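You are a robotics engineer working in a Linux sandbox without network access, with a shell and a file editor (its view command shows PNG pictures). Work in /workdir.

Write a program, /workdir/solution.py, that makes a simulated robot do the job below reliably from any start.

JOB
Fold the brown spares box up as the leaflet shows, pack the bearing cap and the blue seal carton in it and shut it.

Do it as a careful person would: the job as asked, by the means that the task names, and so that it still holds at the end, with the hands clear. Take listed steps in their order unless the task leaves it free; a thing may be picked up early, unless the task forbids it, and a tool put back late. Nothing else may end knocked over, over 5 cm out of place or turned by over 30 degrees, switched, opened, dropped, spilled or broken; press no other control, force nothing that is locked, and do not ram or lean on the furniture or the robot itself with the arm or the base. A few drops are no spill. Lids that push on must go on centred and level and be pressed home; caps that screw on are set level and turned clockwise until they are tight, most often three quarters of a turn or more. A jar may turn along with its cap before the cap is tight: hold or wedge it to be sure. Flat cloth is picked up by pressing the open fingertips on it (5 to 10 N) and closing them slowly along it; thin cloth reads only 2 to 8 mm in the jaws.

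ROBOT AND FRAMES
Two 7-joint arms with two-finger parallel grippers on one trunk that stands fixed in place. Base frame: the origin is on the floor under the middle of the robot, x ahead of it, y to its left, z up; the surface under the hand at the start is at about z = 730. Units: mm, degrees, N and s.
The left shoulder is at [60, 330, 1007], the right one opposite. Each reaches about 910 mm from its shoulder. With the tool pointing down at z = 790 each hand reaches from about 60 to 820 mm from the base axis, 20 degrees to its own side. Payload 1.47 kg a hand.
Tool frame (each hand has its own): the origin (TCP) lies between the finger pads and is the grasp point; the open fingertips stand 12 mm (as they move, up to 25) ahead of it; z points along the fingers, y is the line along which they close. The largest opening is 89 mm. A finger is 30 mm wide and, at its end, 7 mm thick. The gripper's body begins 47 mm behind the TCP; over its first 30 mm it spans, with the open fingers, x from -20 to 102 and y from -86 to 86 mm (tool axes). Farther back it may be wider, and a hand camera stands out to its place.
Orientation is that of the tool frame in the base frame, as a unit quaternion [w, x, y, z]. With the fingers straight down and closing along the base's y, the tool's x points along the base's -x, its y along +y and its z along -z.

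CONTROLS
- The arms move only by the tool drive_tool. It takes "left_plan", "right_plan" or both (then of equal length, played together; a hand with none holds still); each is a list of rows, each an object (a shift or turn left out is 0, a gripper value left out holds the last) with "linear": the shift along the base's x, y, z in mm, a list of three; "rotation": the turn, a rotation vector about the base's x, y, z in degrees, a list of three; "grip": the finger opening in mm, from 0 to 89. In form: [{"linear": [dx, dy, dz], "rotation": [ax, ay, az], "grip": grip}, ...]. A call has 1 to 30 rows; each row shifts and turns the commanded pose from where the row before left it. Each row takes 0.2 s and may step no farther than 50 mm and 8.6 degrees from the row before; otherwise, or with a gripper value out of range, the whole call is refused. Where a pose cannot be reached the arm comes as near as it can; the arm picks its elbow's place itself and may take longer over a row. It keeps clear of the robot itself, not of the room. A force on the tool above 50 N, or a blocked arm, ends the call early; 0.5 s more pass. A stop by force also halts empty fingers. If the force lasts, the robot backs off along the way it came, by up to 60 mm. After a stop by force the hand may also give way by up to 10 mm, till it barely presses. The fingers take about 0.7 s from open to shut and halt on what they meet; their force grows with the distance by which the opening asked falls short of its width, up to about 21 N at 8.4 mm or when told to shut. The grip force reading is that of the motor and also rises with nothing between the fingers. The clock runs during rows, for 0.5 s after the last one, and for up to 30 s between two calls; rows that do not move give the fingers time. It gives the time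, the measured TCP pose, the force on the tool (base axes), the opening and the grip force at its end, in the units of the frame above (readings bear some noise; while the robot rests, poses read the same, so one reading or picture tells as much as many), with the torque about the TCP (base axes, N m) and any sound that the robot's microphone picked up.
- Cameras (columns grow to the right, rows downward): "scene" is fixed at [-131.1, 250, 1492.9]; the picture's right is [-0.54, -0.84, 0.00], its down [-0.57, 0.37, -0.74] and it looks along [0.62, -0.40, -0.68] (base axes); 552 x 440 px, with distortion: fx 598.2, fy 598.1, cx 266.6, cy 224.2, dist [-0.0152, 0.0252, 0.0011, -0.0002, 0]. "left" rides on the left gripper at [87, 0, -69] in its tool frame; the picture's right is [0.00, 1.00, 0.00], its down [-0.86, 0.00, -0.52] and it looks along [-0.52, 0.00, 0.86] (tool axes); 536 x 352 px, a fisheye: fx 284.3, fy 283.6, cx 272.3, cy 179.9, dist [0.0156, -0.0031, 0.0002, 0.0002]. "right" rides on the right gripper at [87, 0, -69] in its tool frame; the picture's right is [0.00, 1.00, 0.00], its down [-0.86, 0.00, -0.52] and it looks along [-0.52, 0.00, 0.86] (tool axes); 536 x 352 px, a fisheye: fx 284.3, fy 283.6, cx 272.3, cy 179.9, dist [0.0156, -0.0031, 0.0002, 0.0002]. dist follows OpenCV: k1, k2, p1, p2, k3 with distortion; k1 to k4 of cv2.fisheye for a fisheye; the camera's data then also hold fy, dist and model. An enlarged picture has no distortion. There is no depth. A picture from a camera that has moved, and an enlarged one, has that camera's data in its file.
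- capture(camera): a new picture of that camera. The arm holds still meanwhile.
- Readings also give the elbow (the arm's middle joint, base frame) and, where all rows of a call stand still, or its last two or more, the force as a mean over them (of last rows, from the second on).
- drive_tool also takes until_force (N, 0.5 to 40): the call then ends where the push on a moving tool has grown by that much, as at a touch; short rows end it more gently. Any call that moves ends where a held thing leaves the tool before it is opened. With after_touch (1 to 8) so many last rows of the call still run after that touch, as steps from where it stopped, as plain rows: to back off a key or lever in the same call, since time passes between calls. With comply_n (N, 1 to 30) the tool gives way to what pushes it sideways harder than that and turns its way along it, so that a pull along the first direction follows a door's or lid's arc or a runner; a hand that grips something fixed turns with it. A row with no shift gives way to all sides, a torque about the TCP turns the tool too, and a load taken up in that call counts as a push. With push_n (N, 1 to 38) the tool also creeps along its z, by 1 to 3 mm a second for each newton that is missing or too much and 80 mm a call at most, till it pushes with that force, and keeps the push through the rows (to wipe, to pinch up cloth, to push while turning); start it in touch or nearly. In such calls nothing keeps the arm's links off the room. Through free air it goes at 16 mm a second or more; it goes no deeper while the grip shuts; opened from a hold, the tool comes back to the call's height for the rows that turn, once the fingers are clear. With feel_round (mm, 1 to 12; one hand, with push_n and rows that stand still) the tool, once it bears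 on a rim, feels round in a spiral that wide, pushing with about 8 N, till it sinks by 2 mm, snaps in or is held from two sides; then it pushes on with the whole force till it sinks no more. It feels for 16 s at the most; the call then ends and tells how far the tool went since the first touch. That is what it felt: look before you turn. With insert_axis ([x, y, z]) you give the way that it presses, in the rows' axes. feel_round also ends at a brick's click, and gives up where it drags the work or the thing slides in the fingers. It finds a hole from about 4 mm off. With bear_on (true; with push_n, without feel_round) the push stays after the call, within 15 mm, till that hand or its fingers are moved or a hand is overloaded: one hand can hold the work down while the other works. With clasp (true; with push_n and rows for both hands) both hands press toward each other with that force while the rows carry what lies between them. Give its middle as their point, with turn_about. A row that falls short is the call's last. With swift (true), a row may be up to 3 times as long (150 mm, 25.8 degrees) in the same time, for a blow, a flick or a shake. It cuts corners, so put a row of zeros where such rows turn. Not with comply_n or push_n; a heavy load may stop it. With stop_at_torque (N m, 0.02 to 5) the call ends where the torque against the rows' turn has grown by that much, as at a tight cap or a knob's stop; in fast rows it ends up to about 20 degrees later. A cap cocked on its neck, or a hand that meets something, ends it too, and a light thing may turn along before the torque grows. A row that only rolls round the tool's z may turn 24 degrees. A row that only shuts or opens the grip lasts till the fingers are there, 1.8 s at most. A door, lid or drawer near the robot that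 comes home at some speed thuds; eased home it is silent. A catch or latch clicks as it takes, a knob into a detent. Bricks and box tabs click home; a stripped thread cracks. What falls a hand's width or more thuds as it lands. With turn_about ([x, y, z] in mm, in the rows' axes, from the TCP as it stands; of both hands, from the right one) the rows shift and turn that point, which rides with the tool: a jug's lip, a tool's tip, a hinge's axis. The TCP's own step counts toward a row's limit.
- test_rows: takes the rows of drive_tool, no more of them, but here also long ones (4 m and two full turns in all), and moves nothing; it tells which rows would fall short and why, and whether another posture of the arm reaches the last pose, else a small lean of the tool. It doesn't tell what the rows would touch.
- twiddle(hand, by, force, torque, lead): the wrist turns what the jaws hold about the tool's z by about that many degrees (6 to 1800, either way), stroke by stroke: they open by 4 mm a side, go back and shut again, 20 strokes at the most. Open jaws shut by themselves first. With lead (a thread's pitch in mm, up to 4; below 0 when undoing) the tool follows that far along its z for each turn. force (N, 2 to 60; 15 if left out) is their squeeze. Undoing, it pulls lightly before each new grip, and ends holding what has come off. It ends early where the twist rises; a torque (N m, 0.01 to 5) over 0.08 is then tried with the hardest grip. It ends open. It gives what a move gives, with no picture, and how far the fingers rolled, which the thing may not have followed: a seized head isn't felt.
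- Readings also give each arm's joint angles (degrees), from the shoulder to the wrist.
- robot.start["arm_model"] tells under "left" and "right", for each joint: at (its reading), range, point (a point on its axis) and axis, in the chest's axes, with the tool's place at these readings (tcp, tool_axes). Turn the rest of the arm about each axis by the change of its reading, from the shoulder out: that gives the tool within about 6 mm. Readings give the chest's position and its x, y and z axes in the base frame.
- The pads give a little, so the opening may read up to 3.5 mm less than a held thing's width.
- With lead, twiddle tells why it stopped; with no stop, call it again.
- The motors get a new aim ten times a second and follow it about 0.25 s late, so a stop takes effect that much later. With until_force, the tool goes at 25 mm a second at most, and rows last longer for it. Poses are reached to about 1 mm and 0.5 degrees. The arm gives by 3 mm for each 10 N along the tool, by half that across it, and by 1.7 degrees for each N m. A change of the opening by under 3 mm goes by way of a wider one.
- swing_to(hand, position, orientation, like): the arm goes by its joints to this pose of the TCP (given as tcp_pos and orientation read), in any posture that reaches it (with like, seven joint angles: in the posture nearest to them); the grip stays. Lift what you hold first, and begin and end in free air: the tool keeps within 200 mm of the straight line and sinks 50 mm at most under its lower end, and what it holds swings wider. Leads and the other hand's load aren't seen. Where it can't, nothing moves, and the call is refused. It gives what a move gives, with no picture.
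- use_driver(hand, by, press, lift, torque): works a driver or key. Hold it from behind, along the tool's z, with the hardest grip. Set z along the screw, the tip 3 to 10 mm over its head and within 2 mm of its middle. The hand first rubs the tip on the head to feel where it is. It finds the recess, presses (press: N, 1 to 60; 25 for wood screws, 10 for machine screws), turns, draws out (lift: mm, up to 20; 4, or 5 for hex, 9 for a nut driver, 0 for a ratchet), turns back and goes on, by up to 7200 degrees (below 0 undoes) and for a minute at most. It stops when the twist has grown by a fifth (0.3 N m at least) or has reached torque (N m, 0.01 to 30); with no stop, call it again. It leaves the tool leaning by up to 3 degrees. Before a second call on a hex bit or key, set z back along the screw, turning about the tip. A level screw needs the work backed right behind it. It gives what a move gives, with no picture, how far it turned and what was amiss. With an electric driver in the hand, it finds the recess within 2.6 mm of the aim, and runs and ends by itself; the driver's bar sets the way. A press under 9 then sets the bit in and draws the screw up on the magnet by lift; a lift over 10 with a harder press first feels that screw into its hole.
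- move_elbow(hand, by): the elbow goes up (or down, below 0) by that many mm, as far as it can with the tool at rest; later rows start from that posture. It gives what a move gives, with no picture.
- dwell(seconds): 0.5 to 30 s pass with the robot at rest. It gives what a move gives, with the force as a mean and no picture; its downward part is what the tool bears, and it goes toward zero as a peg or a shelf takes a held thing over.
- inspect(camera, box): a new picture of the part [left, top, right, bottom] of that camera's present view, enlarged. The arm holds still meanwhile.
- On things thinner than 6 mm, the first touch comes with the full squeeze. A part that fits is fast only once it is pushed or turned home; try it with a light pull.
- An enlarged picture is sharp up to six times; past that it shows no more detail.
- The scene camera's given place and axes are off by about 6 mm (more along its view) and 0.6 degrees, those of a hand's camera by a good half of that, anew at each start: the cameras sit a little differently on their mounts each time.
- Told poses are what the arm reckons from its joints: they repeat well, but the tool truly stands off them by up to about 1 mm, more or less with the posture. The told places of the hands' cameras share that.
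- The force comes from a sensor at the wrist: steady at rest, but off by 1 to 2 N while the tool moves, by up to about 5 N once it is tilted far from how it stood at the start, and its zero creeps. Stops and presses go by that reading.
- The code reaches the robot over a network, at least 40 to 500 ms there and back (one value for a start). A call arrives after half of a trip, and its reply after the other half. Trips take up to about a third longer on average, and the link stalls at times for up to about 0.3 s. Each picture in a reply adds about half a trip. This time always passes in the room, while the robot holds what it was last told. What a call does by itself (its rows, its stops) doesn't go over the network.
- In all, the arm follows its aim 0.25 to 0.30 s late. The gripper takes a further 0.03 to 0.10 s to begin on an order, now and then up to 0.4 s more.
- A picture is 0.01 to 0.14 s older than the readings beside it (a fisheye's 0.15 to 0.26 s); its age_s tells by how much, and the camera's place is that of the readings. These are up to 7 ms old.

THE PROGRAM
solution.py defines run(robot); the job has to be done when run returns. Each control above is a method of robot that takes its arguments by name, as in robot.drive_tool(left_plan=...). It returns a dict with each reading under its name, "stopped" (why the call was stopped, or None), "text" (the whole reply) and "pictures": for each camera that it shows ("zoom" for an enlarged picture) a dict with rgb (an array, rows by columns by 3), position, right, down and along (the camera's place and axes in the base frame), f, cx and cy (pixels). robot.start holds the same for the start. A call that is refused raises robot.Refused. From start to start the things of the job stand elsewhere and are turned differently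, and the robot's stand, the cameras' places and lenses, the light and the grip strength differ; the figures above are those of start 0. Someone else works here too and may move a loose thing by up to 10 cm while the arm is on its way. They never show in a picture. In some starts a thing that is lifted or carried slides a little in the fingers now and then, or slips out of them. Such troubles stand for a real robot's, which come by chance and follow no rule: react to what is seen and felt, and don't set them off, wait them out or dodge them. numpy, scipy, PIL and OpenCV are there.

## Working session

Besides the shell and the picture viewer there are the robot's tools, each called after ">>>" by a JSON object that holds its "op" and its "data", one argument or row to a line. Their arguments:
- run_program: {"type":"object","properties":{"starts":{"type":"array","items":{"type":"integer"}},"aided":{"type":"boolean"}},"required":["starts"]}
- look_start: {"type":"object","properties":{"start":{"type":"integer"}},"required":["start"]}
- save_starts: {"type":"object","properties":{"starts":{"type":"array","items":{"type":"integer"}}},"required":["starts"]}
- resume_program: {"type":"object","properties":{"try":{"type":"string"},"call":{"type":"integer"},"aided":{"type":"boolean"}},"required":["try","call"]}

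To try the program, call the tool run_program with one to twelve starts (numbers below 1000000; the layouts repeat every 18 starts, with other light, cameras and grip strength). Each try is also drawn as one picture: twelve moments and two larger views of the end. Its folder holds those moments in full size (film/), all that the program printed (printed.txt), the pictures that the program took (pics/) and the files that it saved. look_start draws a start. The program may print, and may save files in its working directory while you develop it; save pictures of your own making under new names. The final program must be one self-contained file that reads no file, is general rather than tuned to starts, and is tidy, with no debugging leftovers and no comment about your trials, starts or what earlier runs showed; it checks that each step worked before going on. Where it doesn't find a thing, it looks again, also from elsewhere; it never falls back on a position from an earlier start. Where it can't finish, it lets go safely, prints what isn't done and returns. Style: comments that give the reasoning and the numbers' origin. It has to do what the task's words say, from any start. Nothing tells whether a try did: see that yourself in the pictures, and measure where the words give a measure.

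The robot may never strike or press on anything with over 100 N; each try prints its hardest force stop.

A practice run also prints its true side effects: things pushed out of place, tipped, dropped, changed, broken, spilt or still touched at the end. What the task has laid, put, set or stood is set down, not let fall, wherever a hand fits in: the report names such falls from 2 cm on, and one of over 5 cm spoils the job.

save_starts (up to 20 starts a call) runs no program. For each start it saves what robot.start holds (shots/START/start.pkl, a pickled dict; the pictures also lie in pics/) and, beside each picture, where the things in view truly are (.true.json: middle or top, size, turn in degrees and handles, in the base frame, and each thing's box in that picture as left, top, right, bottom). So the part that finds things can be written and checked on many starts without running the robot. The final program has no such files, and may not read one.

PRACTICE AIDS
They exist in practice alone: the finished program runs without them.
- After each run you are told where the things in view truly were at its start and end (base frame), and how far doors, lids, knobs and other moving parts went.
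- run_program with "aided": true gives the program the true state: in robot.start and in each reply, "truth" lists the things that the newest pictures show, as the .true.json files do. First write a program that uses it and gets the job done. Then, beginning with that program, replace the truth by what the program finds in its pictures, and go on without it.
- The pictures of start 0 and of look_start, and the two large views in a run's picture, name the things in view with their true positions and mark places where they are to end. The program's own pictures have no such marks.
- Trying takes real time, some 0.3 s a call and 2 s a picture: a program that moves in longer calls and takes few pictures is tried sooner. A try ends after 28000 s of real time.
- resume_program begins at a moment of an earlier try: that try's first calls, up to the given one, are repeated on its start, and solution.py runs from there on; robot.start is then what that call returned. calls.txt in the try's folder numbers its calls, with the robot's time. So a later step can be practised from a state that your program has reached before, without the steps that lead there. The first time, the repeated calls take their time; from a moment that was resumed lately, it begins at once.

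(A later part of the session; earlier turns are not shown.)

>>> {"op": "run_program", "data": {
  "starts": [0,1,2,3,4,5]
}}

```text
start 0: the program ran to its end; ended at 10 s after 7 calls; force stops 0; side effects: none; picture: runs/039_start0/film.png
truly, at the start (base frame, mm): brown spares box middle [436.0, -212.0, 731.0], turned -169.0 degrees; bearing cap middle [547.0, 160.0, 742.0], turned 86.0 degrees; brown spares box inside top [436.0, -213.0, 733.0], turned -169.0 degrees; blue seal carton middle [483.0, 58.0, 741.0], turned 143.0 degrees; brown spares box back wall middle [457.0, -322.0, 731.0], turned to -0.0 degrees (shut 90.0, open 0.0); brown spares box lid middle [476.0, -427.0, 731.0], turned to 0.0 degrees (shut 90.0, open 0.0); brown spares box left back ear middle [581.0, -298.0, 731.0], turned to 0.0 degrees (shut 90.0, open 0.0); brown spares box left lid wing middle [592.0, -409.0, 731.0], turned to 0.0 degrees (shut 90.0, open 0.0); brown spares box right back ear middle [332.0, -345.0, 731.0], turned to 0.0 degrees (shut 90.0, open 0.0); brown spares box right lid wing middle [362.0, -452.0, 731.0], turned to 0.0 degrees (shut 90.0, open 0.0); brown spares box lid flap middle [495.0, -528.0, 731.0], turned to 0.0 degrees (shut 90.0, open 0.0); brown spares box left side middle [561.0, -188.0, 731.0], turned to 0.0 degrees (shut 90.0, open 0.0); brown spares box right side middle [311.0, -235.0, 731.0], turned to 0.0 degrees (shut 90.0, open 0.0); brown spares box inner wall middle [404.0, -45.0, 731.0], turned to -0.0 degrees (shut 90.0, open 0.0); brown spares box front wall middle [415.0, -101.0, 731.0], turned to -0.0 degrees (shut 90.0, open 0.0); brown spares box wall top middle [410.0, -73.0, 731.0], turned to -0.0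 degrees (shut 90.0, open 0.0)
truly, at the end (base frame, mm): brown spares box middle [436.0, -212.0, 731.0], turned -169.0 degrees; bearing cap middle [547.0, 160.0, 742.0], turned 86.0 degrees; brown spares box inside top [436.0, -213.0, 733.0], turned -169.0 degrees; blue seal carton middle [483.0, 58.0, 741.0], turned 143.0 degrees; brown spares box left side middle [561.0, -188.0, 731.0], turned to 0.0 degrees (shut 90.0, open 0.0); brown spares box back wall middle [457.0, -322.0, 731.0], turned to -0.0 degrees (shut 90.0, open 0.0); brown spares box left back ear middle [581.0, -298.0, 731.0], turned to 0.0 degrees (shut 90.0, open 0.0); brown spares box front wall middle [415.0, -101.0, 731.0], turned to -0.0 degrees (shut 90.0, open 0.0); gauge caddy middle [490.0, 395.0, 748.0], turned -90.0 degrees; brown spares box left front ear middle [540.0, -78.0, 731.0], turned to -0.0 degrees (shut 90.0, open 0.0); brown spares box wall top middle [410.0, -73.0, 731.0], turned to -0.0 degrees (shut 90.0, open 0.0); brown spares box right side middle [311.0, -235.0, 731.0], turned to 0.0 degrees (shut 90.0, open 0.0); brown spares box inner wall middle [404.0, -45.0, 731.0], turned to -0.0 degrees (shut 90.0, open 0.0); brown spares box right back ear middle [332.0, -345.0, 731.0], turned to 0.0 degrees (shut 90.0, open 0.0); brown spares box lid middle [476.0, -427.0, 731.0], turned to 0.0 degrees (shut 90.0, open 0.0); brown spares box right front ear middle [290.0, -125.0, 731.0], turned to -0.0 degrees (shut 90.0, open 0.0)
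truly, parts that move: brown spares box back wall turns from 90 (shut) to 0 (open) degrees: -0 at the start, -0 to -0 on the way, -0 at the end; brown spares box lid turns from 90 (shut) to 0 (open) degrees: 0 at the start, 0 to 0 on the way, 0 at the end; brown spares box left back ear turns from 90 (shut) to 0 (open) degrees: 0 at the start, 0 to 0 on the way, 0 at the end; brown spares box left lid wing turns from 90 (shut) to 0 (open) degrees: 0 at the start, 0 to 0 on the way, 0 at the end; brown spares box right back ear turns from 90 (shut) to 0 (open) degrees: 0 at the start, 0 to 0 on the way, 0 at the end; brown spares box right lid wing turns from 90 (shut) to 0 (open) degrees: 0 at the start, 0 to 0 on the way, 0 at the end; brown spares box lid flap turns from 90 (shut) to 0 (open) degrees: 0 at the start, 0 to 0 on the way, 0 at the end; brown spares box left side turns from 90 (shut) to 0 (open) degrees: 0 at the start, 0 to 0 on the way, 0 at the end

start 1: the program ran to its end; ended at 11 s after 7 calls; force stops 0; side effects: none; picture: runs/039_start1/film.png
truly, at the start (base frame, mm): brown spares box middle [540.0, -25.0, 731.0], turned 174.0 degrees; bearing cap middle [662.0, 188.0, 742.0], turned 14.0 degrees; brown spares box inside top [540.0, -26.0, 733.0], turned 174.0 degrees; blue seal carton middle [652.0, 337.0, 741.0], turned -46.0 degrees; brown spares box lid middle [519.0, -243.0, 731.0], turned to 0.0 degrees (shut 90.0, open 0.0); brown spares box back wall middle [529.0, -136.0, 731.0], turned to -0.0 degrees (shut 90.0, open 0.0); brown spares box left lid wing middle [635.0, -258.0, 731.0], turned to 0.0 degrees (shut 90.0, open 0.0); brown spares box left back ear middle [656.0, -148.0, 731.0], turned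 to 0.0 degrees (shut 90.0, open 0.0); brown spares box lid flap middle [509.0, -345.0, 731.0], turned to 0.0 degrees (shut 90.0, open 0.0); brown spares box right lid wing middle [402.0, -235.0, 731.0], turned to 0.0 degrees (shut 90.0, open 0.0); brown spares box right back ear middle [403.0, -123.0, 731.0], turned to 0.0 degrees (shut 90.0, open 0.0); brown spares box left side middle [667.0, -37.0, 731.0], turned to 0.0 degrees (shut 90.0, open 0.0); brown spares box inner wall middle [557.0, 144.0, 731.0], turned to -0.0 degrees (shut 90.0, open 0.0); brown spares box wall top middle [554.0, 116.0, 731.0], turned to -0.0 degrees (shut 90.0, open 0.0); gauge caddy middle [590.0, 495.0, 748.0], turned -90.0 degrees; brown spares box right side middle [414.0, -12.0, 731.0], turned to 0.0 degrees (shut 90.0, open 0.0)
truly, at the end (base frame, mm): brown spares box middle [540.0, -25.0, 731.0], turned 174.0 degrees; bearing cap middle [662.0, 188.0, 742.0], turned 14.0 degrees; brown spares box inside top [540.0, -26.0, 733.0], turned 174.0 degrees; blue seal carton middle [652.0, 337.0, 741.0], turned -46.0 degrees; brown spares box lid middle [519.0, -243.0, 731.0], turned to 0.0 degrees (shut 90.0, open 0.0); brown spares box right lid wing middle [402.0, -235.0, 731.0], turned to 0.0 degrees (shut 90.0, open 0.0); brown spares box back wall middle [529.0, -136.0, 731.0], turned to -0.0 degrees (shut 90.0, open 0.0); brown spares box inner wall middle [557.0, 144.0, 731.0], turned to -0.0 degrees (shut 90.0, open 0.0); brown spares box right back ear middle [403.0, -123.0, 731.0], turned to 0.0 degrees (shut 90.0, open 0.0); brown spares box lid flap middle [509.0, -345.0, 731.0], turned to 0.0 degrees (shut 90.0, open 0.0); brown spares box wall top middle [554.0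, 116.0, 731.0], turned to -0.0 degrees (shut 90.0, open 0.0); brown spares box right front ear middle [425.0, 100.0, 731.0], turned to -0.0 degrees (shut 90.0, open 0.0); brown spares box left lid wing middle [635.0, -258.0, 731.0], turned to 0.0 degrees (shut 90.0, open 0.0); brown spares box front wall middle [551.0, 87.0, 731.0], turned to -0.0 degrees (shut 90.0, open 0.0); brown spares box left back ear middle [656.0, -148.0, 731.0], turned to 0.0 degrees (shut 90.0, open 0.0); brown spares box right side middle [414.0, -12.0, 731.0], turned to 0.0 degrees (shut 90.0, open 0.0)
truly, parts that move: brown spares box lid turns from 90 (shut) to 0 (open) degrees: 0 at the start, 0 to 0 on the way, 0 at the end; brown spares box back wall turns from 90 (shut) to 0 (open) degrees: -0 at the start, -0 to -0 on the way, -0 at the end; brown spares box left lid wing turns from 90 (shut) to 0 (open) degrees: 0 at the start, 0 to 0 on the way, 0 at the end; brown spares box left back ear turns from 90 (shut) to 0 (open) degrees: 0 at the start, 0 to 0 on the way, 0 at the end; brown spares box lid flap turns from 90 (shut) to 0 (open) degrees: 0 at the start, 0 to 0 on the way, 0 at the end; brown spares box right lid wing turns from 90 (shut) to 0 (open) degrees: 0 at the start, 0 to 0 on the way, 0 at the end; brown spares box right back ear turns from 90 (shut) to 0 (open) degrees: 0 at the start, 0 to 0 on the way, 0 at the end; brown spares box left side turns from 90 (shut) to 0 (open) degrees: 0 at the start, 0 to 0 on the way, 0 at the end

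start 2: the program ran to its end; ended at 8 s after 7 calls; force stops 0; side effects: none; picture: runs/039_start2/film.png
truly, at the start (base frame, mm): brown spares box middle [635.0, -262.0, 731.0], turned -174.0 degrees; bearing cap middle [608.0, -2.0, 742.0], turned 86.0 degrees; brown spares box inside top [635.0, -264.0, 733.0], turned -174.0 degrees; blue seal carton middle [569.0, 83.0, 741.0], turned -101.0 degrees; brown spares box right side middle [509.0, -275.0, 731.0], turned to 0.0 degrees (shut 90.0, open 0.0); brown spares box right back ear middle [520.0, -386.0, 731.0], turned to 0.0 degrees (shut 90.0, open 0.0); brown spares box right front ear middle [498.0, -163.0, 731.0], turned to -0.0 degrees (shut 90.0, open 0.0); brown spares box right lid wing middle [540.0, -495.0, 731.0], turned to 0.0 degrees (shut 90.0, open 0.0); brown spares box back wall middle [646.0, -374.0, 731.0], turned to -0.0 degrees (shut 90.0, open 0.0); brown spares box front wall middle [624.0, -151.0, 731.0], turned to -0.0 degrees (shut 90.0, open 0.0); gauge caddy middle [590.0, 345.0, 748.0], turned -90.0 degrees; brown spares box wall top middle [622.0, -122.0, 731.0], turned to -0.0 degrees (shut 90.0, open 0.0); brown spares box lid middle [656.0, -481.0, 731.0], turned to 0.0 degrees (shut 90.0, open 0.0); brown spares box inner wall middle [619.0, -94.0, 731.0], turned to -0.0 degrees (shut 90.0, open 0.0)
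truly, at the end (base frame, mm): brown spares box middle [635.0, -262.0, 731.0], turned -174.0 degrees; bearing cap middle [608.0, -2.0, 742.0], turned 86.0 degrees; brown spares box inside top [635.0, -264.0, 733.0], turned -174.0 degrees; blue seal carton middle [569.0, 83.0, 741.0], turned -101.0 degrees; brown spares box right front ear middle [498.0, -163.0, 731.0], turned to -0.0 degrees (shut 90.0, open 0.0); brown spares box right side middle [509.0, -275.0, 731.0], turned to 0.0 degrees (shut 90.0, open 0.0); brown spares box front wall middle [624.0, -151.0, 731.0], turned to -0.0 degrees (shut 90.0, open 0.0); gauge caddy middle [590.0, 345.0, 748.0], turned -90.0 degrees; brown spares box right back ear middle [520.0, -386.0, 731.0], turned to 0.0 degrees (shut 90.0, open 0.0); brown spares box wall top middle [622.0, -122.0, 731.0], turned to -0.0 degrees (shut 90.0, open 0.0); brown spares box inner wall middle [619.0, -94.0, 731.0], turned to -0.0 degrees (shut 90.0, open 0.0); brown spares box back wall middle [646.0, -374.0, 731.0], turned to -0.0 degrees (shut 90.0, open 0.0)
truly, parts that move: brown spares box right side turns from 90 (shut) to 0 (open) degrees: 0 at the start, 0 to 0 on the way, 0 at the end; brown spares box right back ear turns from 90 (shut) to 0 (open) degrees: 0 at the start, 0 to 0 on the way, 0 at the end; brown spares box right front ear turns from 90 (shut) to 0 (open) degrees: -0 at the start, -0 to -0 on the way, -0 at the end; brown spares box right lid wing turns from 90 (shut) to 0 (open) degrees: 0 at the start, 0 to 0 on the way, 0 at the end; brown spares box back wall turns from 90 (shut) to 0 (open) degrees: -0 at the start, -0 to -0 on the way, -0 at the end; brown spares box front wall turns from 90 (shut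) to 0 (open) degrees: -0 at the start, -0 to -0 on the way, -0 at the end; brown spares box wall top turns from 90 (shut) to 0 (open) degrees: -0 at the start, -0 to -0 on the way, -0 at the end; brown spares box lid turns from 90 (shut) to 0 (open) degrees: 0 at the start, 0 to 0 on the way, 0 at the end

start 3: the program ran to its end; ended at 9 s after 7 calls; force stops 0; side effects: none; picture: runs/039_start3/film.png
truly, at the start (base frame, mm): brown spares box middle [455.0, -123.0, 731.0], turned -163.0 degrees; bearing cap middle [527.0, 169.0, 742.0], turned 110.0 degrees; brown spares box inside top [456.0, -124.0, 733.0], turned -163.0 degrees; blue seal carton middle [343.0, 176.0, 741.0], turned -13.0 degrees; brown spares box back wall middle [489.0, -230.0, 731.0], turned to -0.0 degrees (shut 90.0, open 0.0); brown spares box right side middle [334.0, -160.0, 731.0], turned to 0.0 degrees (shut 90.0, open 0.0); brown spares box inner wall middle [405.0, 39.0, 731.0], turned to -0.0 degrees (shut 90.0, open 0.0); brown spares box right back ear middle [367.0, -267.0, 731.0], turned to 0.0 degrees (shut 90.0, open 0.0); brown spares box front wall middle [422.0, -15.0, 731.0], turned to -0.0 degrees (shut 90.0, open 0.0); brown spares box left side middle [577.0, -85.0, 731.0], turned to 0.0 degrees (shut 90.0, open 0.0); brown spares box wall top middle [414.0, 12.0, 731.0], turned to -0.0 degrees (shut 90.0, open 0.0); brown spares box right front ear middle [301.0, -53.0, 731.0], turned to -0.0 degrees (shut 90.0, open 0.0); brown spares box left back ear middle [610.0, -192.0, 731.0], turned to 0.0 degrees (shut 90.0, open 0.0); brown spares box lid middle [520.0, -332.0, 731.0], turned to 0.0 degrees (shut 90.0, open 0.0); brown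 spares box left front ear middle [544.0, 22.0, 731.0], turned to -0.0 degrees (shut 90.0, open 0.0); brown spares box right lid wing middle [409.0, -370.0, 731.0], turned to 0.0 degrees (shut 90.0, open 0.0)
truly, at the end (base frame, mm): brown spares box middle [455.0, -123.0, 731.0], turned -163.0 degrees; bearing cap middle [527.0, 169.0, 742.0], turned 110.0 degrees; brown spares box inside top [456.0, -124.0, 733.0], turned -163.0 degrees; blue seal carton middle [343.0, 176.0, 741.0], turned -13.0 degrees; brown spares box back wall middle [489.0, -230.0, 731.0], turned to -0.0 degrees (shut 90.0, open 0.0); brown spares box lid middle [520.0, -332.0, 731.0], turned to 0.0 degrees (shut 90.0, open 0.0); brown spares box right back ear middle [367.0, -267.0, 731.0], turned to 0.0 degrees (shut 90.0, open 0.0); brown spares box left back ear middle [610.0, -192.0, 731.0], turned to 0.0 degrees (shut 90.0, open 0.0); brown spares box right side middle [334.0, -160.0, 731.0], turned to 0.0 degrees (shut 90.0, open 0.0); brown spares box left side middle [577.0, -85.0, 731.0], turned to 0.0 degrees (shut 90.0, open 0.0); brown spares box right lid wing middle [409.0, -370.0, 731.0], turned to 0.0 degrees (shut 90.0, open 0.0); brown spares box left lid wing middle [633.0, -301.0, 731.0], turned to 0.0 degrees (shut 90.0, open 0.0); brown spares box inner wall middle [405.0, 39.0, 731.0], turned to -0.0 degrees (shut 90.0, open 0.0); gauge caddy middle [490.0, 445.0, 748.0], turned -90.0 degrees; brown spares box front wall middle [422.0, -15.0, 731.0], turned to -0.0 degrees (shut 90.0, open 0.0); leaflet middle [798.0, -281.0, 863.0], turned -104.0 degrees
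truly, parts that move: brown spares box back wall turns from 90 (shut) to 0 (open) degrees: -0 at the start, -0 to -0 on the way, -0 at the end; brown spares box right side turns from 90 (shut) to 0 (open) degrees: 0 at the start, 0 to 0 on the way, 0 at the end; brown spares box inner wall turns from 90 (shut) to 0 (open) degrees: -0 at the start, -0 to -0 on the way, -0 at the end; brown spares box right back ear turns from 90 (shut) to 0 (open) degrees: 0 at the start, 0 to 0 on the way, 0 at the end; brown spares box front wall turns from 90 (shut) to 0 (open) degrees: -0 at the start, -0 to -0 on the way, -0 at the end; brown spares box left side turns from 90 (shut) to 0 (open) degrees: 0 at the start, 0 to 0 on the way, 0 at the end; brown spares box wall top turns from 90 (shut) to 0 (open) degrees: -0 at the start, -0 to -0 on the way, -0 at the end; brown spares box right front ear turns from 90 (shut) to 0 (open) degrees: -0 at the start, -0 to -0 on the way, -0 at the end

start 4: the program ran to its end; ended at 11 s after 7 calls; force stops 0; side effects: none; picture: runs/039_start4/film.png
truly, at the start (base frame, mm): brown spares box middle [442.0, -197.0, 731.0], turned -167.0 degrees; bearing cap middle [553.0, 180.0, 742.0], turned -140.0 degrees; brown spares box inside top [443.0, -199.0, 733.0], turned -167.0 degrees; blue seal carton middle [403.0, 141.0, 741.0], turned -109.0 degrees; brown spares box left back ear middle [592.0, -277.0, 731.0], turned to 0.0 degrees (shut 90.0, open 0.0); brown spares box left lid wing middle [607.0, -387.0, 731.0], turned to 0.0 degrees (shut 90.0, open 0.0); brown spares box back wall middle [468.0, -306.0, 731.0], turned to -0.0 degrees (shut 90.0, open 0.0); brown spares box left side middle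 [566.0, -168.0, 731.0], turned to 0.0 degrees (shut 90.0, open 0.0); brown spares box lid middle [492.0, -410.0, 731.0], turned to 0.0 degrees (shut 90.0, open 0.0); leaflet middle [834.0, -260.0, 863.0], turned -88.0 degrees; brown spares box lid flap middle [516.0, -510.0, 731.0], turned to 0.0 degrees (shut 90.0, open 0.0); brown spares box inner wall middle [404.0, -32.0, 731.0], turned to -0.0 degrees (shut 90.0, open 0.0); brown spares box right back ear middle [344.0, -335.0, 731.0], turned to 0.0 degrees (shut 90.0, open 0.0); brown spares box left front ear middle [540.0, -58.0, 731.0], turned to -0.0 degrees (shut 90.0, open 0.0); brown spares box right lid wing middle [379.0, -440.0, 731.0], turned to 0.0 degrees (shut 90.0, open 0.0); brown spares box wall top middle [410.0, -59.0, 731.0], turned to -0.0 degrees (shut 90.0, open 0.0)
truly, at the end (base frame, mm): brown spares box middle [442.0, -197.0, 731.0], turned -167.0 degrees; bearing cap middle [553.0, 180.0, 742.0], turned -140.0 degrees; brown spares box inside top [443.0, -199.0, 733.0], turned -167.0 degrees; blue seal carton middle [403.0, 141.0, 741.0], turned -109.0 degrees; brown spares box back wall middle [468.0, -306.0, 731.0], turned to -0.0 degrees (shut 90.0, open 0.0); brown spares box left side middle [566.0, -168.0, 731.0], turned to 0.0 degrees (shut 90.0, open 0.0); brown spares box left back ear middle [592.0, -277.0, 731.0], turned to 0.0 degrees (shut 90.0, open 0.0); brown spares box front wall middle [417.0, -88.0, 731.0], turned to -0.0 degrees (shut 90.0, open 0.0); brown spares box right side middle [319.0, -226.0, 731.0], turned to 0.0 degrees (shut 90.0, open 0.0); brown spares box left front ear middle [540.0, -58.0, 731.0], turned to -0.0 degrees (shut 90.0, open 0.0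); brown spares box wall top middle [410.0, -59.0, 731.0], turned to -0.0 degrees (shut 90.0, open 0.0); brown spares box right back ear middle [344.0, -335.0, 731.0], turned to 0.0 degrees (shut 90.0, open 0.0); brown spares box lid middle [492.0, -410.0, 731.0], turned to 0.0 degrees (shut 90.0, open 0.0); brown spares box inner wall middle [404.0, -32.0, 731.0], turned to -0.0 degrees (shut 90.0, open 0.0); brown spares box left lid wing middle [607.0, -387.0, 731.0], turned to 0.0 degrees (shut 90.0, open 0.0); brown spares box right front ear middle [293.0, -116.0, 731.0], turned to -0.0 degrees (shut 90.0, open 0.0)
truly, parts that move: brown spares box left back ear turns from 90 (shut) to 0 (open) degrees: 0 at the start, 0 to 0 on the way, 0 at the end; brown spares box left lid wing turns from 90 (shut) to 0 (open) degrees: 0 at the start, 0 to 0 on the way, 0 at the end; brown spares box back wall turns from 90 (shut) to 0 (open) degrees: -0 at the start, -0 to -0 on the way, -0 at the end; brown spares box left side turns from 90 (shut) to 0 (open) degrees: 0 at the start, 0 to 0 on the way, 0 at the end; brown spares box lid turns from 90 (shut) to 0 (open) degrees: 0 at the start, 0 to 0 on the way, 0 at the end; brown spares box lid flap turns from 90 (shut) to 0 (open) degrees: 0 at the start, 0 to 0 on the way, 0 at the end; brown spares box inner wall turns from 90 (shut) to 0 (open) degrees: -0 at the start, -0 to -0 on the way, -0 at the end; brown spares box right back ear turns from 90 (shut) to 0 (open) degrees: 0 at the start, 0 to 0 on the way, 0 at the end

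start 5: the program ran to its end; ended at 10 s after 7 calls; force stops 0; side effects: none; picture: runs/039_start5/film.png
truly, at the start (base frame, mm): brown spares box middle [462.0, -151.0, 731.0], turned 173.0 degrees; bearing cap middle [540.0, 170.0, 742.0], turned -7.0 degrees; brown spares box inside top [462.0, -153.0, 733.0], turned 173.0 degrees; blue seal carton middle [665.0, 44.0, 741.0], turned -91.0 degrees; brown spares box left back ear middle [575.0, -277.0, 731.0], turned to 0.0 degrees (shut 90.0, open 0.0); brown spares box left lid wing middle [551.0, -386.0, 731.0], turned to 0.0 degrees (shut 90.0, open 0.0); brown spares box back wall middle [448.0, -262.0, 731.0], turned to -0.0 degrees (shut 90.0, open 0.0); brown spares box lid middle [436.0, -369.0, 731.0], turned to 0.0 degrees (shut 90.0, open 0.0); brown spares box left side middle [588.0, -166.0, 731.0], turned to 0.0 degrees (shut 90.0, open 0.0); leaflet middle [838.0, -283.0, 863.0], turned -79.0 degrees; brown spares box lid flap middle [423.0, -470.0, 731.0], turned to 0.0 degrees (shut 90.0, open 0.0); brown spares box right lid wing middle [319.0, -358.0, 731.0], turned to 0.0 degrees (shut 90.0, open 0.0); brown spares box right back ear middle [322.0, -247.0, 731.0], turned to 0.0 degrees (shut 90.0, open 0.0); brown spares box left front ear middle [601.0, -54.0, 731.0], turned to -0.0 degrees (shut 90.0, open 0.0); brown spares box inner wall middle [482.0, 17.0, 731.0], turned to -0.0 degrees (shut 90.0, open 0.0); brown spares box wall top middle [479.0, -11.0, 731.0], turned to -0.0 degrees (shut 90.0, open 0.0)
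truly, at the end (base frame, mm): brown spares box middle [462.0, -151.0, 731.0], turned 173.0 degrees; bearing cap middle [540.0, 170.0, 742.0], turned -7.0 degrees; brown spares box inside top [462.0, -153.0, 733.0], turned 173.0 degrees; blue seal carton middle [665.0, 44.0, 741.0], turned -91.0 degrees; brown spares box back wall middle [448.0, -262.0, 731.0], turned to -0.0 degrees (shut 90.0, open 0.0); brown spares box left back ear middle [575.0, -277.0, 731.0], turned to 0.0 degrees (shut 90.0, open 0.0); brown spares box left side middle [588.0, -166.0, 731.0], turned to 0.0 degrees (shut 90.0, open 0.0); brown spares box lid middle [436.0, -369.0, 731.0], turned to 0.0 degrees (shut 90.0, open 0.0); brown spares box right back ear middle [322.0, -247.0, 731.0], turned to 0.0 degrees (shut 90.0, open 0.0); brown spares box right side middle [336.0, -136.0, 731.0], turned to 0.0 degrees (shut 90.0, open 0.0); brown spares box left lid wing middle [551.0, -386.0, 731.0], turned to 0.0 degrees (shut 90.0, open 0.0); brown spares box front wall middle [475.0, -39.0, 731.0], turned to -0.0 degrees (shut 90.0, open 0.0); brown spares box left front ear middle [601.0, -54.0, 731.0], turned to -0.0 degrees (shut 90.0, open 0.0); gauge caddy middle [491.0, 445.0, 748.0], turned -90.0 degrees; brown spares box wall top middle [479.0, -11.0, 731.0], turned to -0.0 degrees (shut 90.0, open 0.0); brown spares box right lid wing middle [319.0, -358.0, 731.0], turned to 0.0 degrees (shut 90.0, open 0.0)
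truly, parts that move: brown spares box left back ear turns from 90 (shut) to 0 (open) degrees: 0 at the start, 0 to 0 on the way, 0 at the end; brown spares box left lid wing turns from 90 (shut) to 0 (open) degrees: 0 at the start, 0 to 0 on the way, 0 at the end; brown spares box back wall turns from 90 (shut) to 0 (open) degrees: -0 at the start, -0 to -0 on the way, -0 at the end; brown spares box lid turns from 90 (shut) to 0 (open) degrees: 0 at the start, 0 to 0 on the way, 0 at the end; brown spares box left side turns from 90 (shut) to 0 (open) degrees: 0 at the start, 0 to 0 on the way, 0 at the end; brown spares box lid flap turns from 90 (shut) to 0 (open) degrees: 0 at the start, 0 to 0 on the way, 0 at the end; brown spares box right lid wing turns from 90 (shut) to 0 (open) degrees: 0 at the start, 0 to 0 on the way, 0 at the end; brown spares box right back ear turns from 90 (shut) to 0 (open) degrees: 0 at the start, 0 to 0 on the way, 0 at the end
```

```bash
cd /workdir; ls runs | tail -7; cat runs/04*/log.txt
```

```text
038_start9
039_start0
039_start1
039_start2
039_start3
039_start4
039_start5cat: 'runs/04*/log.txt': No such file or directory
```

>>> {"op": "run_program", "data": {
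  "starts": [6,7,8,9,10,11,12,13,14,15,16,17]
}}

```text
start 6: the program ran to its end; ended at 10 s after 7 calls; force stops 0; side effects: none; picture: runs/040_start6/film.png
truly, at the start (base frame, mm): brown spares box middle [417.0, -201.0, 731.0], turned 154.0 degrees; bearing cap middle [450.0, 87.0, 742.0], turned 171.0 degrees; brown spares box inside top [417.0, -202.0, 733.0], turned 154.0 degrees; blue seal carton middle [295.0, 138.0, 741.0], turned -139.0 degrees; brown spares box back wall middle [369.0, -302.0, 731.0], turned to -0.0 degrees (shut 90.0, open 0.0); brown spares box left back ear middle [483.0, -356.0, 731.0], turned to 0.0 degrees (shut 90.0, open 0.0); brown spares box left side middle [532.0, -256.0, 731.0], turned to 0.0 degrees (shut 90.0, open 0.0); brown spares box lid middle [322.0, -398.0, 731.0], turned to 0.0 degrees (shut 90.0, open 0.0); brown spares box left lid wing middle [426.0, -452.0, 731.0], turned to 0.0 degrees (shut 90.0, open 0.0); brown spares box front wall middle [466.0, -99.0, 731.0], turned to -0.0 degrees (shut 90.0, open 0.0); brown spares box right back ear middle [255.0, -246.0, 731.0], turned to 0.0 degrees (shut 90.0, open 0.0); brown spares box right side middle [303.0, -145.0, 731.0], turned to 0.0 degrees (shut 90.0, open 0.0); brown spares box left front ear middle [581.0, -154.0, 731.0], turned to -0.0 degrees (shut 90.0, open 0.0); brown spares box wall top middle [479.0, -73.0, 731.0], turned to -0.0 degrees (shut 90.0, open 0.0); leaflet middle [706.0, -405.0, 863.0], turned -104.0 degrees; brown spares box right lid wing middle [216.0, -351.0, 731.0], turned to 0.0 degrees (shut 90.0, open 0.0)
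truly, at the end (base frame, mm): brown spares box middle [417.0, -201.0, 731.0], turned 154.0 degrees; bearing cap middle [450.0, 87.0, 742.0], turned 171.0 degrees; brown spares box inside top [417.0, -202.0, 733.0], turned 154.0 degrees; blue seal carton middle [295.0, 138.0, 741.0], turned -139.0 degrees; brown spares box left side middle [532.0, -256.0, 731.0], turned to 0.0 degrees (shut 90.0, open 0.0); brown spares box left front ear middle [581.0, -154.0, 731.0], turned to -0.0 degrees (shut 90.0, open 0.0); brown spares box front wall middle [466.0, -99.0, 731.0], turned to -0.0 degrees (shut 90.0, open 0.0); brown spares box left back ear middle [483.0, -356.0, 731.0], turned to 0.0 degrees (shut 90.0, open 0.0); brown spares box back wall middle [369.0, -302.0, 731.0], turned to -0.0 degrees (shut 90.0, open 0.0); brown spares box wall top middle [479.0, -73.0, 731.0], turned to -0.0 degrees (shut 90.0, open 0.0); gauge caddy middle [390.0, 395.0, 748.0], turned -90.0 degrees; leaflet middle [706.0, -405.0, 863.0], turned -104.0 degrees; brown spares box inner wall middle [491.0, -48.0, 731.0], turned to -0.0 degrees (shut 90.0, open 0.0); brown spares box right side middle [303.0, -145.0, 731.0], turned to 0.0 degrees (shut 90.0, open 0.0); brown spares box right front ear middle [352.0, -44.0, 731.0], turned to -0.0 degrees (shut 90.0, open 0.0); brown spares box right back ear middle [255.0, -246.0, 731.0], turned to 0.0 degrees (shut 90.0, open 0.0)
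truly, parts that move: brown spares box back wall turns from 90 (shut) to 0 (open) degrees: -0 at the start, -0 to -0 on the way, -0 at the end; brown spares box left back ear turns from 90 (shut) to 0 (open) degrees: 0 at the start, 0 to 0 on the way, 0 at the end; brown spares box left side turns from 90 (shut) to 0 (open) degrees: 0 at the start, 0 to 0 on the way, 0 at the end; brown spares box lid turns from 90 (shut) to 0 (open) degrees: 0 at the start, 0 to 0 on the way, 0 at the end; brown spares box left lid wing turns from 90 (shut) to 0 (open) degrees: 0 at the start, 0 to 0 on the way, 0 at the end; brown spares box front wall turns from 90 (shut) to 0 (open) degrees: -0 at the start, -0 to -0 on the way, -0 at the end; brown spares box right back ear turns from 90 (shut) to 0 (open) degrees: 0 at the start, 0 to 0 on the way, 0 at the end; brown spares box right side turns from 90 (shut) to 0 (open) degrees: 0 at the start, 0 to 0 on the way, 0 at the end

start 7: the program ran to its end; ended at 9 s after 7 calls; force stops 0; side effects: none; picture: runs/040_start7/film.png
truly, at the start (base frame, mm): brown spares box middle [475.0, -197.0, 732.0], turned 136.0 degrees; bearing cap middle [375.0, 50.0, 742.0], turned -161.0 degrees; brown spares box inside top [474.0, -198.0, 733.0], turned 136.0 degrees; blue seal carton middle [414.0, 161.0, 741.0], turned -178.0 degrees; brown spares box right front ear middle [460.0, -28.0, 732.0], turned to -0.0 degrees (shut 90.0, open 0.0); brown spares box left back ear middle [490.0, -365.0, 732.0], turned to 0.0 degrees (shut 90.0, open 0.0); brown spares box inner wall middle [592.0, -74.0, 732.0], turned to 0.0 degrees (shut 90.0, open 0.0); brown spares box wall top middle [572.0, -94.0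, 732.0], turned to 0.0 degrees (shut 90.0, open 0.0); brown spares box back wall middle [398.0, -278.0, 732.0], turned to 0.0 degrees (shut 90.0, open 0.0); brown spares box left side middle [567.0, -284.0, 732.0], turned to 0.0 degrees (shut 90.0, open 0.0); brown spares box left lid wing middle [406.0, -439.0, 732.0], turned to 0.0 degrees (shut 90.0, open 0.0); brown spares box front wall middle [552.0, -115.0, 732.0], turned to -0.0 degrees (shut 90.0, open 0.0); brown spares box lid middle [324.0, -356.0, 732.0], turned to -0.0 degrees (shut 90.0, open 0.0); red stock carton middle [788.0, 140.0, 750.0], turned -89.0 degrees; brown spares box right side middle [383.0, -109.0, 732.0], turned to -0.0 degrees (shut 90.0, open 0.0); leaflet middle [764.0, -306.0, 863.0], turned -93.0 degrees
truly, at the end (base frame, mm): brown spares box middle [475.0, -197.0, 732.0], turned 136.0 degrees; bearing cap middle [375.0, 50.0, 742.0], turned -161.0 degrees; brown spares box inside top [474.0, -198.0, 733.0], turned 136.0 degrees; blue seal carton middle [414.0, 161.0, 741.0], turned -178.0 degrees; brown spares box back wall middle [398.0, -278.0, 732.0], turned to 0.0 degrees (shut 90.0, open 0.0); brown spares box left side middle [567.0, -284.0, 732.0], turned to 0.0 degrees (shut 90.0, open 0.0); brown spares box front wall middle [552.0, -115.0, 732.0], turned to -0.0 degrees (shut 90.0, open 0.0); gauge caddy middle [441.0, 395.0, 748.0], turned -90.0 degrees; brown spares box left back ear middle [490.0, -365.0, 732.0], turned to 0.0 degrees (shut 90.0, open 0.0); brown spares box right side middle [383.0, -109.0, 732.0], turned to -0.0 degrees (shut 90.0, open 0.0); brown spares box wall top middle [572.0, -94.0, 732.0], turned to 0.0 degrees (shut 90.0, open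 0.0); brown spares box left front ear middle [644.0, -203.0, 732.0], turned to 0.0 degrees (shut 90.0, open 0.0); leaflet middle [764.0, -306.0, 863.0], turned -93.0 degrees; brown spares box right back ear middle [306.0, -190.0, 732.0], turned to 0.0 degrees (shut 90.0, open 0.0); brown spares box inner wall middle [592.0, -74.0, 732.0], turned to 0.0 degrees (shut 90.0, open 0.0); brown spares box right front ear middle [460.0, -28.0, 732.0], turned to -0.0 degrees (shut 90.0, open 0.0)
truly, parts that move: brown spares box right front ear turns from 90 (shut) to 0 (open) degrees: -0 at the start, -0 to -0 on the way, -0 at the end; brown spares box left back ear turns from 90 (shut) to 0 (open) degrees: 0 at the start, 0 to 0 on the way, 0 at the end; brown spares box inner wall turns from 90 (shut) to 0 (open) degrees: 0 at the start, 0 to 0 on the way, 0 at the end; brown spares box wall top turns from 90 (shut) to 0 (open) degrees: 0 at the start, 0 to 0 on the way, 0 at the end; brown spares box back wall turns from 90 (shut) to 0 (open) degrees: 0 at the start, 0 to 0 on the way, 0 at the end; brown spares box left side turns from 90 (shut) to 0 (open) degrees: 0 at the start, 0 to 0 on the way, 0 at the end; brown spares box left lid wing turns from 90 (shut) to 0 (open) degrees: 0 at the start, 0 to 0 on the way, 0 at the end; brown spares box front wall turns from 90 (shut) to 0 (open) degrees: -0 at the start, -0 to -0 on the way, -0 at the end

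start 8: the program ran to its end; ended at 12 s after 7 calls; force stops 0; side effects: none; picture: runs/040_start8/film.png
truly, at the start (base frame, mm): brown spares box middle [497.0, -330.0, 731.0], turned 166.0 degrees; bearing cap middle [537.0, 137.0, 742.0], turned -169.0 degrees; brown spares box inside top [496.0, -331.0, 733.0], turned 166.0 degrees; blue seal carton middle [450.0, -36.0, 741.0], turned 121.0 degrees; brown spares box back wall middle [469.0, -438.0, 731.0], turned to -0.0 degrees (shut 90.0, open 0.0); brown spares box right side middle [373.0, -298.0, 731.0], turned to 0.0 degrees (shut 90.0, open 0.0); brown spares box right back ear middle [346.0, -407.0, 731.0], turned to 0.0 degrees (shut 90.0, open 0.0); brown spares box front wall middle [524.0, -221.0, 731.0], turned to -0.0 degrees (shut 90.0, open 0.0); brown spares box left side middle [620.0, -361.0, 731.0], turned to 0.0 degrees (shut 90.0, open 0.0); brown spares box left back ear middle [592.0, -469.0, 731.0], turned to 0.0 degrees (shut 90.0, open 0.0); brown spares box lid middle [442.0, -542.0, 731.0], turned to 0.0 degrees (shut 90.0, open 0.0); brown spares box wall top middle [531.0, -193.0, 731.0], turned to -0.0 degrees (shut 90.0, open 0.0); brown spares box right front ear middle [401.0, -189.0, 731.0], turned to -0.0 degrees (shut 90.0, open 0.0); brown spares box right lid wing middle [328.0, -516.0, 731.0], turned to 0.0 degrees (shut 90.0, open 0.0); brown spares box inner wall middle [538.0, -165.0, 731.0], turned to -0.0 degrees (shut 90.0, open 0.0); brown spares box left front ear middle [647.0, -252.0, 731.0], turned to -0.0 degrees (shut 90.0, open 0.0)
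truly, at the end (base frame, mm): brown spares box middle [497.0, -330.0, 731.0], turned 166.0 degrees; bearing cap middle [537.0, 137.0, 742.0], turned -169.0 degrees; brown spares box inside top [496.0, -331.0, 733.0], turned 166.0 degrees; blue seal carton middle [450.0, -36.0, 741.0], turned 121.0 degrees; brown spares box front wall middle [524.0, -221.0, 731.0], turned to -0.0 degrees (shut 90.0, open 0.0); brown spares box wall top middle [531.0, -193.0, 731.0], turned to -0.0 degrees (shut 90.0, open 0.0); brown spares box inner wall middle [538.0, -165.0, 731.0], turned to -0.0 degrees (shut 90.0, open 0.0); brown spares box right front ear middle [401.0, -189.0, 731.0], turned to -0.0 degrees (shut 90.0, open 0.0); gauge caddy middle [491.0, 345.0, 748.0], turned -90.0 degrees; brown spares box right side middle [373.0, -298.0, 731.0], turned to 0.0 degrees (shut 90.0, open 0.0); brown spares box left front ear middle [647.0, -252.0, 731.0], turned to -0.0 degrees (shut 90.0, open 0.0); brown spares box left side middle [620.0, -361.0, 731.0], turned to 0.0 degrees (shut 90.0, open 0.0); brown spares box back wall middle [469.0, -438.0, 731.0], turned to -0.0 degrees (shut 90.0, open 0.0); brown spares box right back ear middle [346.0, -407.0, 731.0], turned to 0.0 degrees (shut 90.0, open 0.0)
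truly, parts that move: brown spares box back wall turns from 90 (shut) to 0 (open) degrees: -0 at the start, -0 to -0 on the way, -0 at the end; brown spares box right side turns from 90 (shut) to 0 (open) degrees: 0 at the start, 0 to 0 on the way, 0 at the end; brown spares box right back ear turns from 90 (shut) to 0 (open) degrees: 0 at the start, 0 to 0 on the way, 0 at the end; brown spares box front wall turns from 90 (shut) to 0 (open) degrees: -0 at the start, -0 to -0 on the way, -0 at the end; brown spares box left side turns from 90 (shut) to 0 (open) degrees: 0 at the start, 0 to 0 on the way, 0 at the end; brown spares box left back ear turns from 90 (shut) to 0 (open) degrees: 0 at the start, 0 to 0 on the way, 0 at the end; brown spares box lid turns from 90 (shut) to 0 (open) degrees: 0 at the start, 0 to 0 on the way, 0 at the end; brown spares box wall top turns from 90 (shut) to 0 (open) degrees: -0 at the start, -0 to -0 on the way, -0 at the end

start 9: the program ran to its end; ended at 11 s after 7 calls; force stops 0; side effects: none; picture: runs/040_start9/film.png
truly, at the start (base frame, mm): brown spares box middle [441.0, -4.0, 731.0], turned 171.0 degrees; bearing cap middle [689.0, 107.0, 742.0], turned -1.0 degrees; brown spares box inside top [441.0, -5.0, 733.0], turned 171.0 degrees; blue seal carton middle [508.0, 283.0, 741.0], turned 109.0 degrees; brown spares box back wall middle [423.0, -115.0, 731.0], turned to -0.0 degrees (shut 90.0, open 0.0); brown spares box left back ear middle [549.0, -134.0, 731.0], turned to 0.0 degrees (shut 90.0, open 0.0); brown spares box lid middle [406.0, -220.0, 731.0], turned to 0.0 degrees (shut 90.0, open 0.0); brown spares box left side middle [567.0, -24.0, 731.0], turned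 to 0.0 degrees (shut 90.0, open 0.0); brown spares box left lid wing middle [521.0, -242.0, 731.0], turned to 0.0 degrees (shut 90.0, open 0.0); brown spares box right back ear middle [298.0, -94.0, 731.0], turned to 0.0 degrees (shut 90.0, open 0.0); brown spares box right lid wing middle [290.0, -205.0, 731.0], turned to 0.0 degrees (shut 90.0, open 0.0); brown spares box right side middle [315.0, 16.0, 731.0], turned to 0.0 degrees (shut 90.0, open 0.0); brown spares box inner wall middle [468.0, 164.0, 731.0], turned to -0.0 degrees (shut 90.0, open 0.0); brown spares box wall top middle [463.0, 136.0, 731.0], turned to -0.0 degrees (shut 90.0, open 0.0); brown spares box front wall middle [459.0, 107.0, 731.0], turned to -0.0 degrees (shut 90.0, open 0.0); brown spares box lid flap middle [390.0, -321.0, 731.0], turned to 0.0 degrees (shut 90.0, open 0.0)
truly, at the end (base frame, mm): brown spares box middle [441.0, -4.0, 731.0], turned 171.0 degrees; bearing cap middle [689.0, 107.0, 742.0], turned -1.0 degrees; brown spares box inside top [441.0, -5.0, 733.0], turned 171.0 degrees; blue seal carton middle [508.0, 283.0, 741.0], turned 109.0 degrees; brown spares box left lid wing middle [521.0, -242.0, 731.0], turned to 0.0 degrees (shut 90.0, open 0.0); brown spares box inner wall middle [468.0, 164.0, 731.0], turned to -0.0 degrees (shut 90.0, open 0.0); brown spares box lid middle [406.0, -220.0, 731.0], turned to 0.0 degrees (shut 90.0, open 0.0); brown spares box wall top middle [463.0, 136.0, 731.0], turned to -0.0 degrees (shut 90.0, open 0.0); brown spares box left back ear middle [549.0, -134.0, 731.0], turned to 0.0 degrees (shut 90.0, open 0.0); brown spares box back wall middle [423.0, -115.0, 731.0], turned to -0.0 degrees (shut 90.0, open 0.0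); brown spares box front wall middle [459.0, 107.0, 731.0], turned to -0.0 degrees (shut 90.0, open 0.0); brown spares box lid flap middle [390.0, -321.0, 731.0], turned to 0.0 degrees (shut 90.0, open 0.0); brown spares box left front ear middle [584.0, 87.0, 731.0], turned to -0.0 degrees (shut 90.0, open 0.0); brown spares box right front ear middle [333.0, 127.0, 731.0], turned to -0.0 degrees (shut 90.0, open 0.0); brown spares box right lid wing middle [290.0, -205.0, 731.0], turned to 0.0 degrees (shut 90.0, open 0.0); gauge caddy middle [491.0, 445.0, 748.0], turned -90.0 degrees
truly, parts that move: brown spares box back wall turns from 90 (shut) to 0 (open) degrees: -0 at the start, -0 to -0 on the way, -0 at the end; brown spares box left back ear turns from 90 (shut) to 0 (open) degrees: 0 at the start, 0 to 0 on the way, 0 at the end; brown spares box lid turns from 90 (shut) to 0 (open) degrees: 0 at the start, 0 to 0 on the way, 0 at the end; brown spares box left side turns from 90 (shut) to 0 (open) degrees: 0 at the start, 0 to 0 on the way, 0 at the end; brown spares box left lid wing turns from 90 (shut) to 0 (open) degrees: 0 at the start, 0 to 0 on the way, 0 at the end; brown spares box right back ear turns from 90 (shut) to 0 (open) degrees: 0 at the start, 0 to 0 on the way, 0 at the end; brown spares box right lid wing turns from 90 (shut) to 0 (open) degrees: 0 at the start, 0 to 0 on the way, 0 at the end; brown spares box right side turns from 90 (shut) to 0 (open) degrees: 0 at the start, 0 to 0 on the way, 0 at the end

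start 10: the program ran to its end; ended at 10 s after 7 calls; force stops 0; side effects: none; picture: runs/040_start10/film.png
truly, at the start (base frame, mm): brown spares box middle [487.0, -113.0, 731.0], turned -170.0 degrees; bearing cap middle [611.0, 147.0, 742.0], turned 136.0 degrees; brown spares box inside top [487.0, -115.0, 733.0], turned -170.0 degrees; blue seal carton middle [368.0, 161.0, 741.0], turned 124.0 degrees; brown spares box inner wall middle [457.0, 54.0, 731.0], turned to -0.0 degrees (shut 90.0, open 0.0); brown spares box back wall middle [507.0, -223.0, 731.0], turned to -0.0 degrees (shut 90.0, open 0.0); brown spares box wall top middle [462.0, 26.0, 731.0], turned to -0.0 degrees (shut 90.0, open 0.0); brown spares box right back ear middle [382.0, -245.0, 731.0], turned to 0.0 degrees (shut 90.0, open 0.0); brown spares box lid middle [526.0, -329.0, 731.0], turned to 0.0 degrees (shut 90.0, open 0.0); brown spares box left front ear middle [592.0, 20.0, 731.0], turned to -0.0 degrees (shut 90.0, open 0.0); brown spares box front wall middle [467.0, -2.0, 731.0], turned to -0.0 degrees (shut 90.0, open 0.0); brown spares box right lid wing middle [412.0, -353.0, 731.0], turned to 0.0 degrees (shut 90.0, open 0.0); brown spares box right side middle [362.0, -135.0, 731.0], turned to 0.0 degrees (shut 90.0, open 0.0); brown spares box left back ear middle [632.0, -200.0, 731.0], turned to 0.0 degrees (shut 90.0, open 0.0); brown spares box left lid wing middle [642.0, -311.0, 731.0], turned to 0.0 degrees (shut 90.0, open 0.0); brown spares box left side middle [612.0, -90.0, 731.0], turned to 0.0 degrees (shut 90.0, open 0.0)
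truly, at the end (base frame, mm): brown spares box middle [487.0, -113.0, 731.0], turned -170.0 degrees; bearing cap middle [611.0, 147.0, 742.0], turned 136.0 degrees; brown spares box inside top [487.0, -115.0, 733.0], turned -170.0 degrees; blue seal carton middle [368.0, 161.0, 741.0], turned 124.0 degrees; brown spares box back wall middle [507.0, -223.0, 731.0], turned to -0.0 degrees (shut 90.0, open 0.0); brown spares box right back ear middle [382.0, -245.0, 731.0], turned to 0.0 degrees (shut 90.0, open 0.0); brown spares box lid middle [526.0, -329.0, 731.0], turned to 0.0 degrees (shut 90.0, open 0.0); brown spares box right side middle [362.0, -135.0, 731.0], turned to 0.0 degrees (shut 90.0, open 0.0); brown spares box right lid wing middle [412.0, -353.0, 731.0], turned to 0.0 degrees (shut 90.0, open 0.0); brown spares box left back ear middle [632.0, -200.0, 731.0], turned to 0.0 degrees (shut 90.0, open 0.0); brown spares box inner wall middle [457.0, 54.0, 731.0], turned to -0.0 degrees (shut 90.0, open 0.0); brown spares box left lid wing middle [642.0, -311.0, 731.0], turned to 0.0 degrees (shut 90.0, open 0.0); brown spares box left side middle [612.0, -90.0, 731.0], turned to 0.0 degrees (shut 90.0, open 0.0); brown spares box wall top middle [462.0, 26.0, 731.0], turned to -0.0 degrees (shut 90.0, open 0.0); gauge caddy middle [491.0, 445.0, 748.0], turned -90.0 degrees; brown spares box front wall middle [467.0, -2.0, 731.0], turned to -0.0 degrees (shut 90.0, open 0.0)
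truly, parts that move: brown spares box inner wall turns from 90 (shut) to 0 (open) degrees: -0 at the start, -0 to -0 on the way, -0 at the end; brown spares box back wall turns from 90 (shut) to 0 (open) degrees: -0 at the start, -0 to -0 on the way, -0 at the end; brown spares box wall top turns from 90 (shut) to 0 (open) degrees: -0 at the start, -0 to -0 on the way, -0 at the end; brown spares box right back ear turns from 90 (shut) to 0 (open) degrees: 0 at the start, 0 to 0 on the way, 0 at the end; brown spares box lid turns from 90 (shut) to 0 (open) degrees: 0 at the start, 0 to 0 on the way, 0 at the end; brown spares box left front ear turns from 90 (shut) to 0 (open) degrees: -0 at the start, -0 to -0 on the way, -0 at the end; brown spares box front wall turns from 90 (shut) to 0 (open) degrees: -0 at the start, -0 to -0 on the way, -0 at the end; brown spares box right lid wing turns from 90 (shut) to 0 (open) degrees: 0 at the start, 0 to 0 on the way, 0 at the end

start 11: the program ran to its end; ended at 9 s after 7 calls; force stops 0; side effects: none; picture: runs/040_start11/film.png
truly, at the start (base frame, mm): brown spares box middle [407.0, -27.0, 731.0], turned -163.0 degrees; bearing cap middle [320.0, 314.0, 742.0], turned -68.0 degrees; brown spares box inside top [407.0, -29.0, 733.0], turned -163.0 degrees; blue seal carton middle [435.0, 273.0, 741.0], turned 122.0 degrees; brown spares box left side middle [528.0, 10.0, 731.0], turned to 0.0 degrees (shut 90.0, open 0.0); brown spares box left back ear middle [561.0, -97.0, 731.0], turned to 0.0 degrees (shut 90.0, open 0.0); leaflet middle [748.0, -125.0, 863.0], turned -94.0 degrees; gauge caddy middle [440.0, 545.0, 748.0], turned -90.0 degrees; brown spares box left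 front ear middle [496.0, 117.0, 731.0], turned to -0.0 degrees (shut 90.0, open 0.0); brown spares box back wall middle [440.0, -135.0, 731.0], turned to -0.0 degrees (shut 90.0, open 0.0); brown spares box left lid wing middle [583.0, -206.0, 731.0], turned to 0.0 degrees (shut 90.0, open 0.0); brown spares box front wall middle [374.0, 80.0, 731.0], turned to -0.0 degrees (shut 90.0, open 0.0); brown spares box wall top middle [366.0, 108.0, 731.0], turned to -0.0 degrees (shut 90.0, open 0.0); brown spares box lid middle [471.0, -237.0, 731.0], turned to 0.0 degrees (shut 90.0, open 0.0); brown spares box inner wall middle [357.0, 135.0, 731.0], turned to -0.0 degrees (shut 90.0, open 0.0); brown spares box right side middle [285.0, -64.0, 731.0], turned to 0.0 degrees (shut 90.0, open 0.0)
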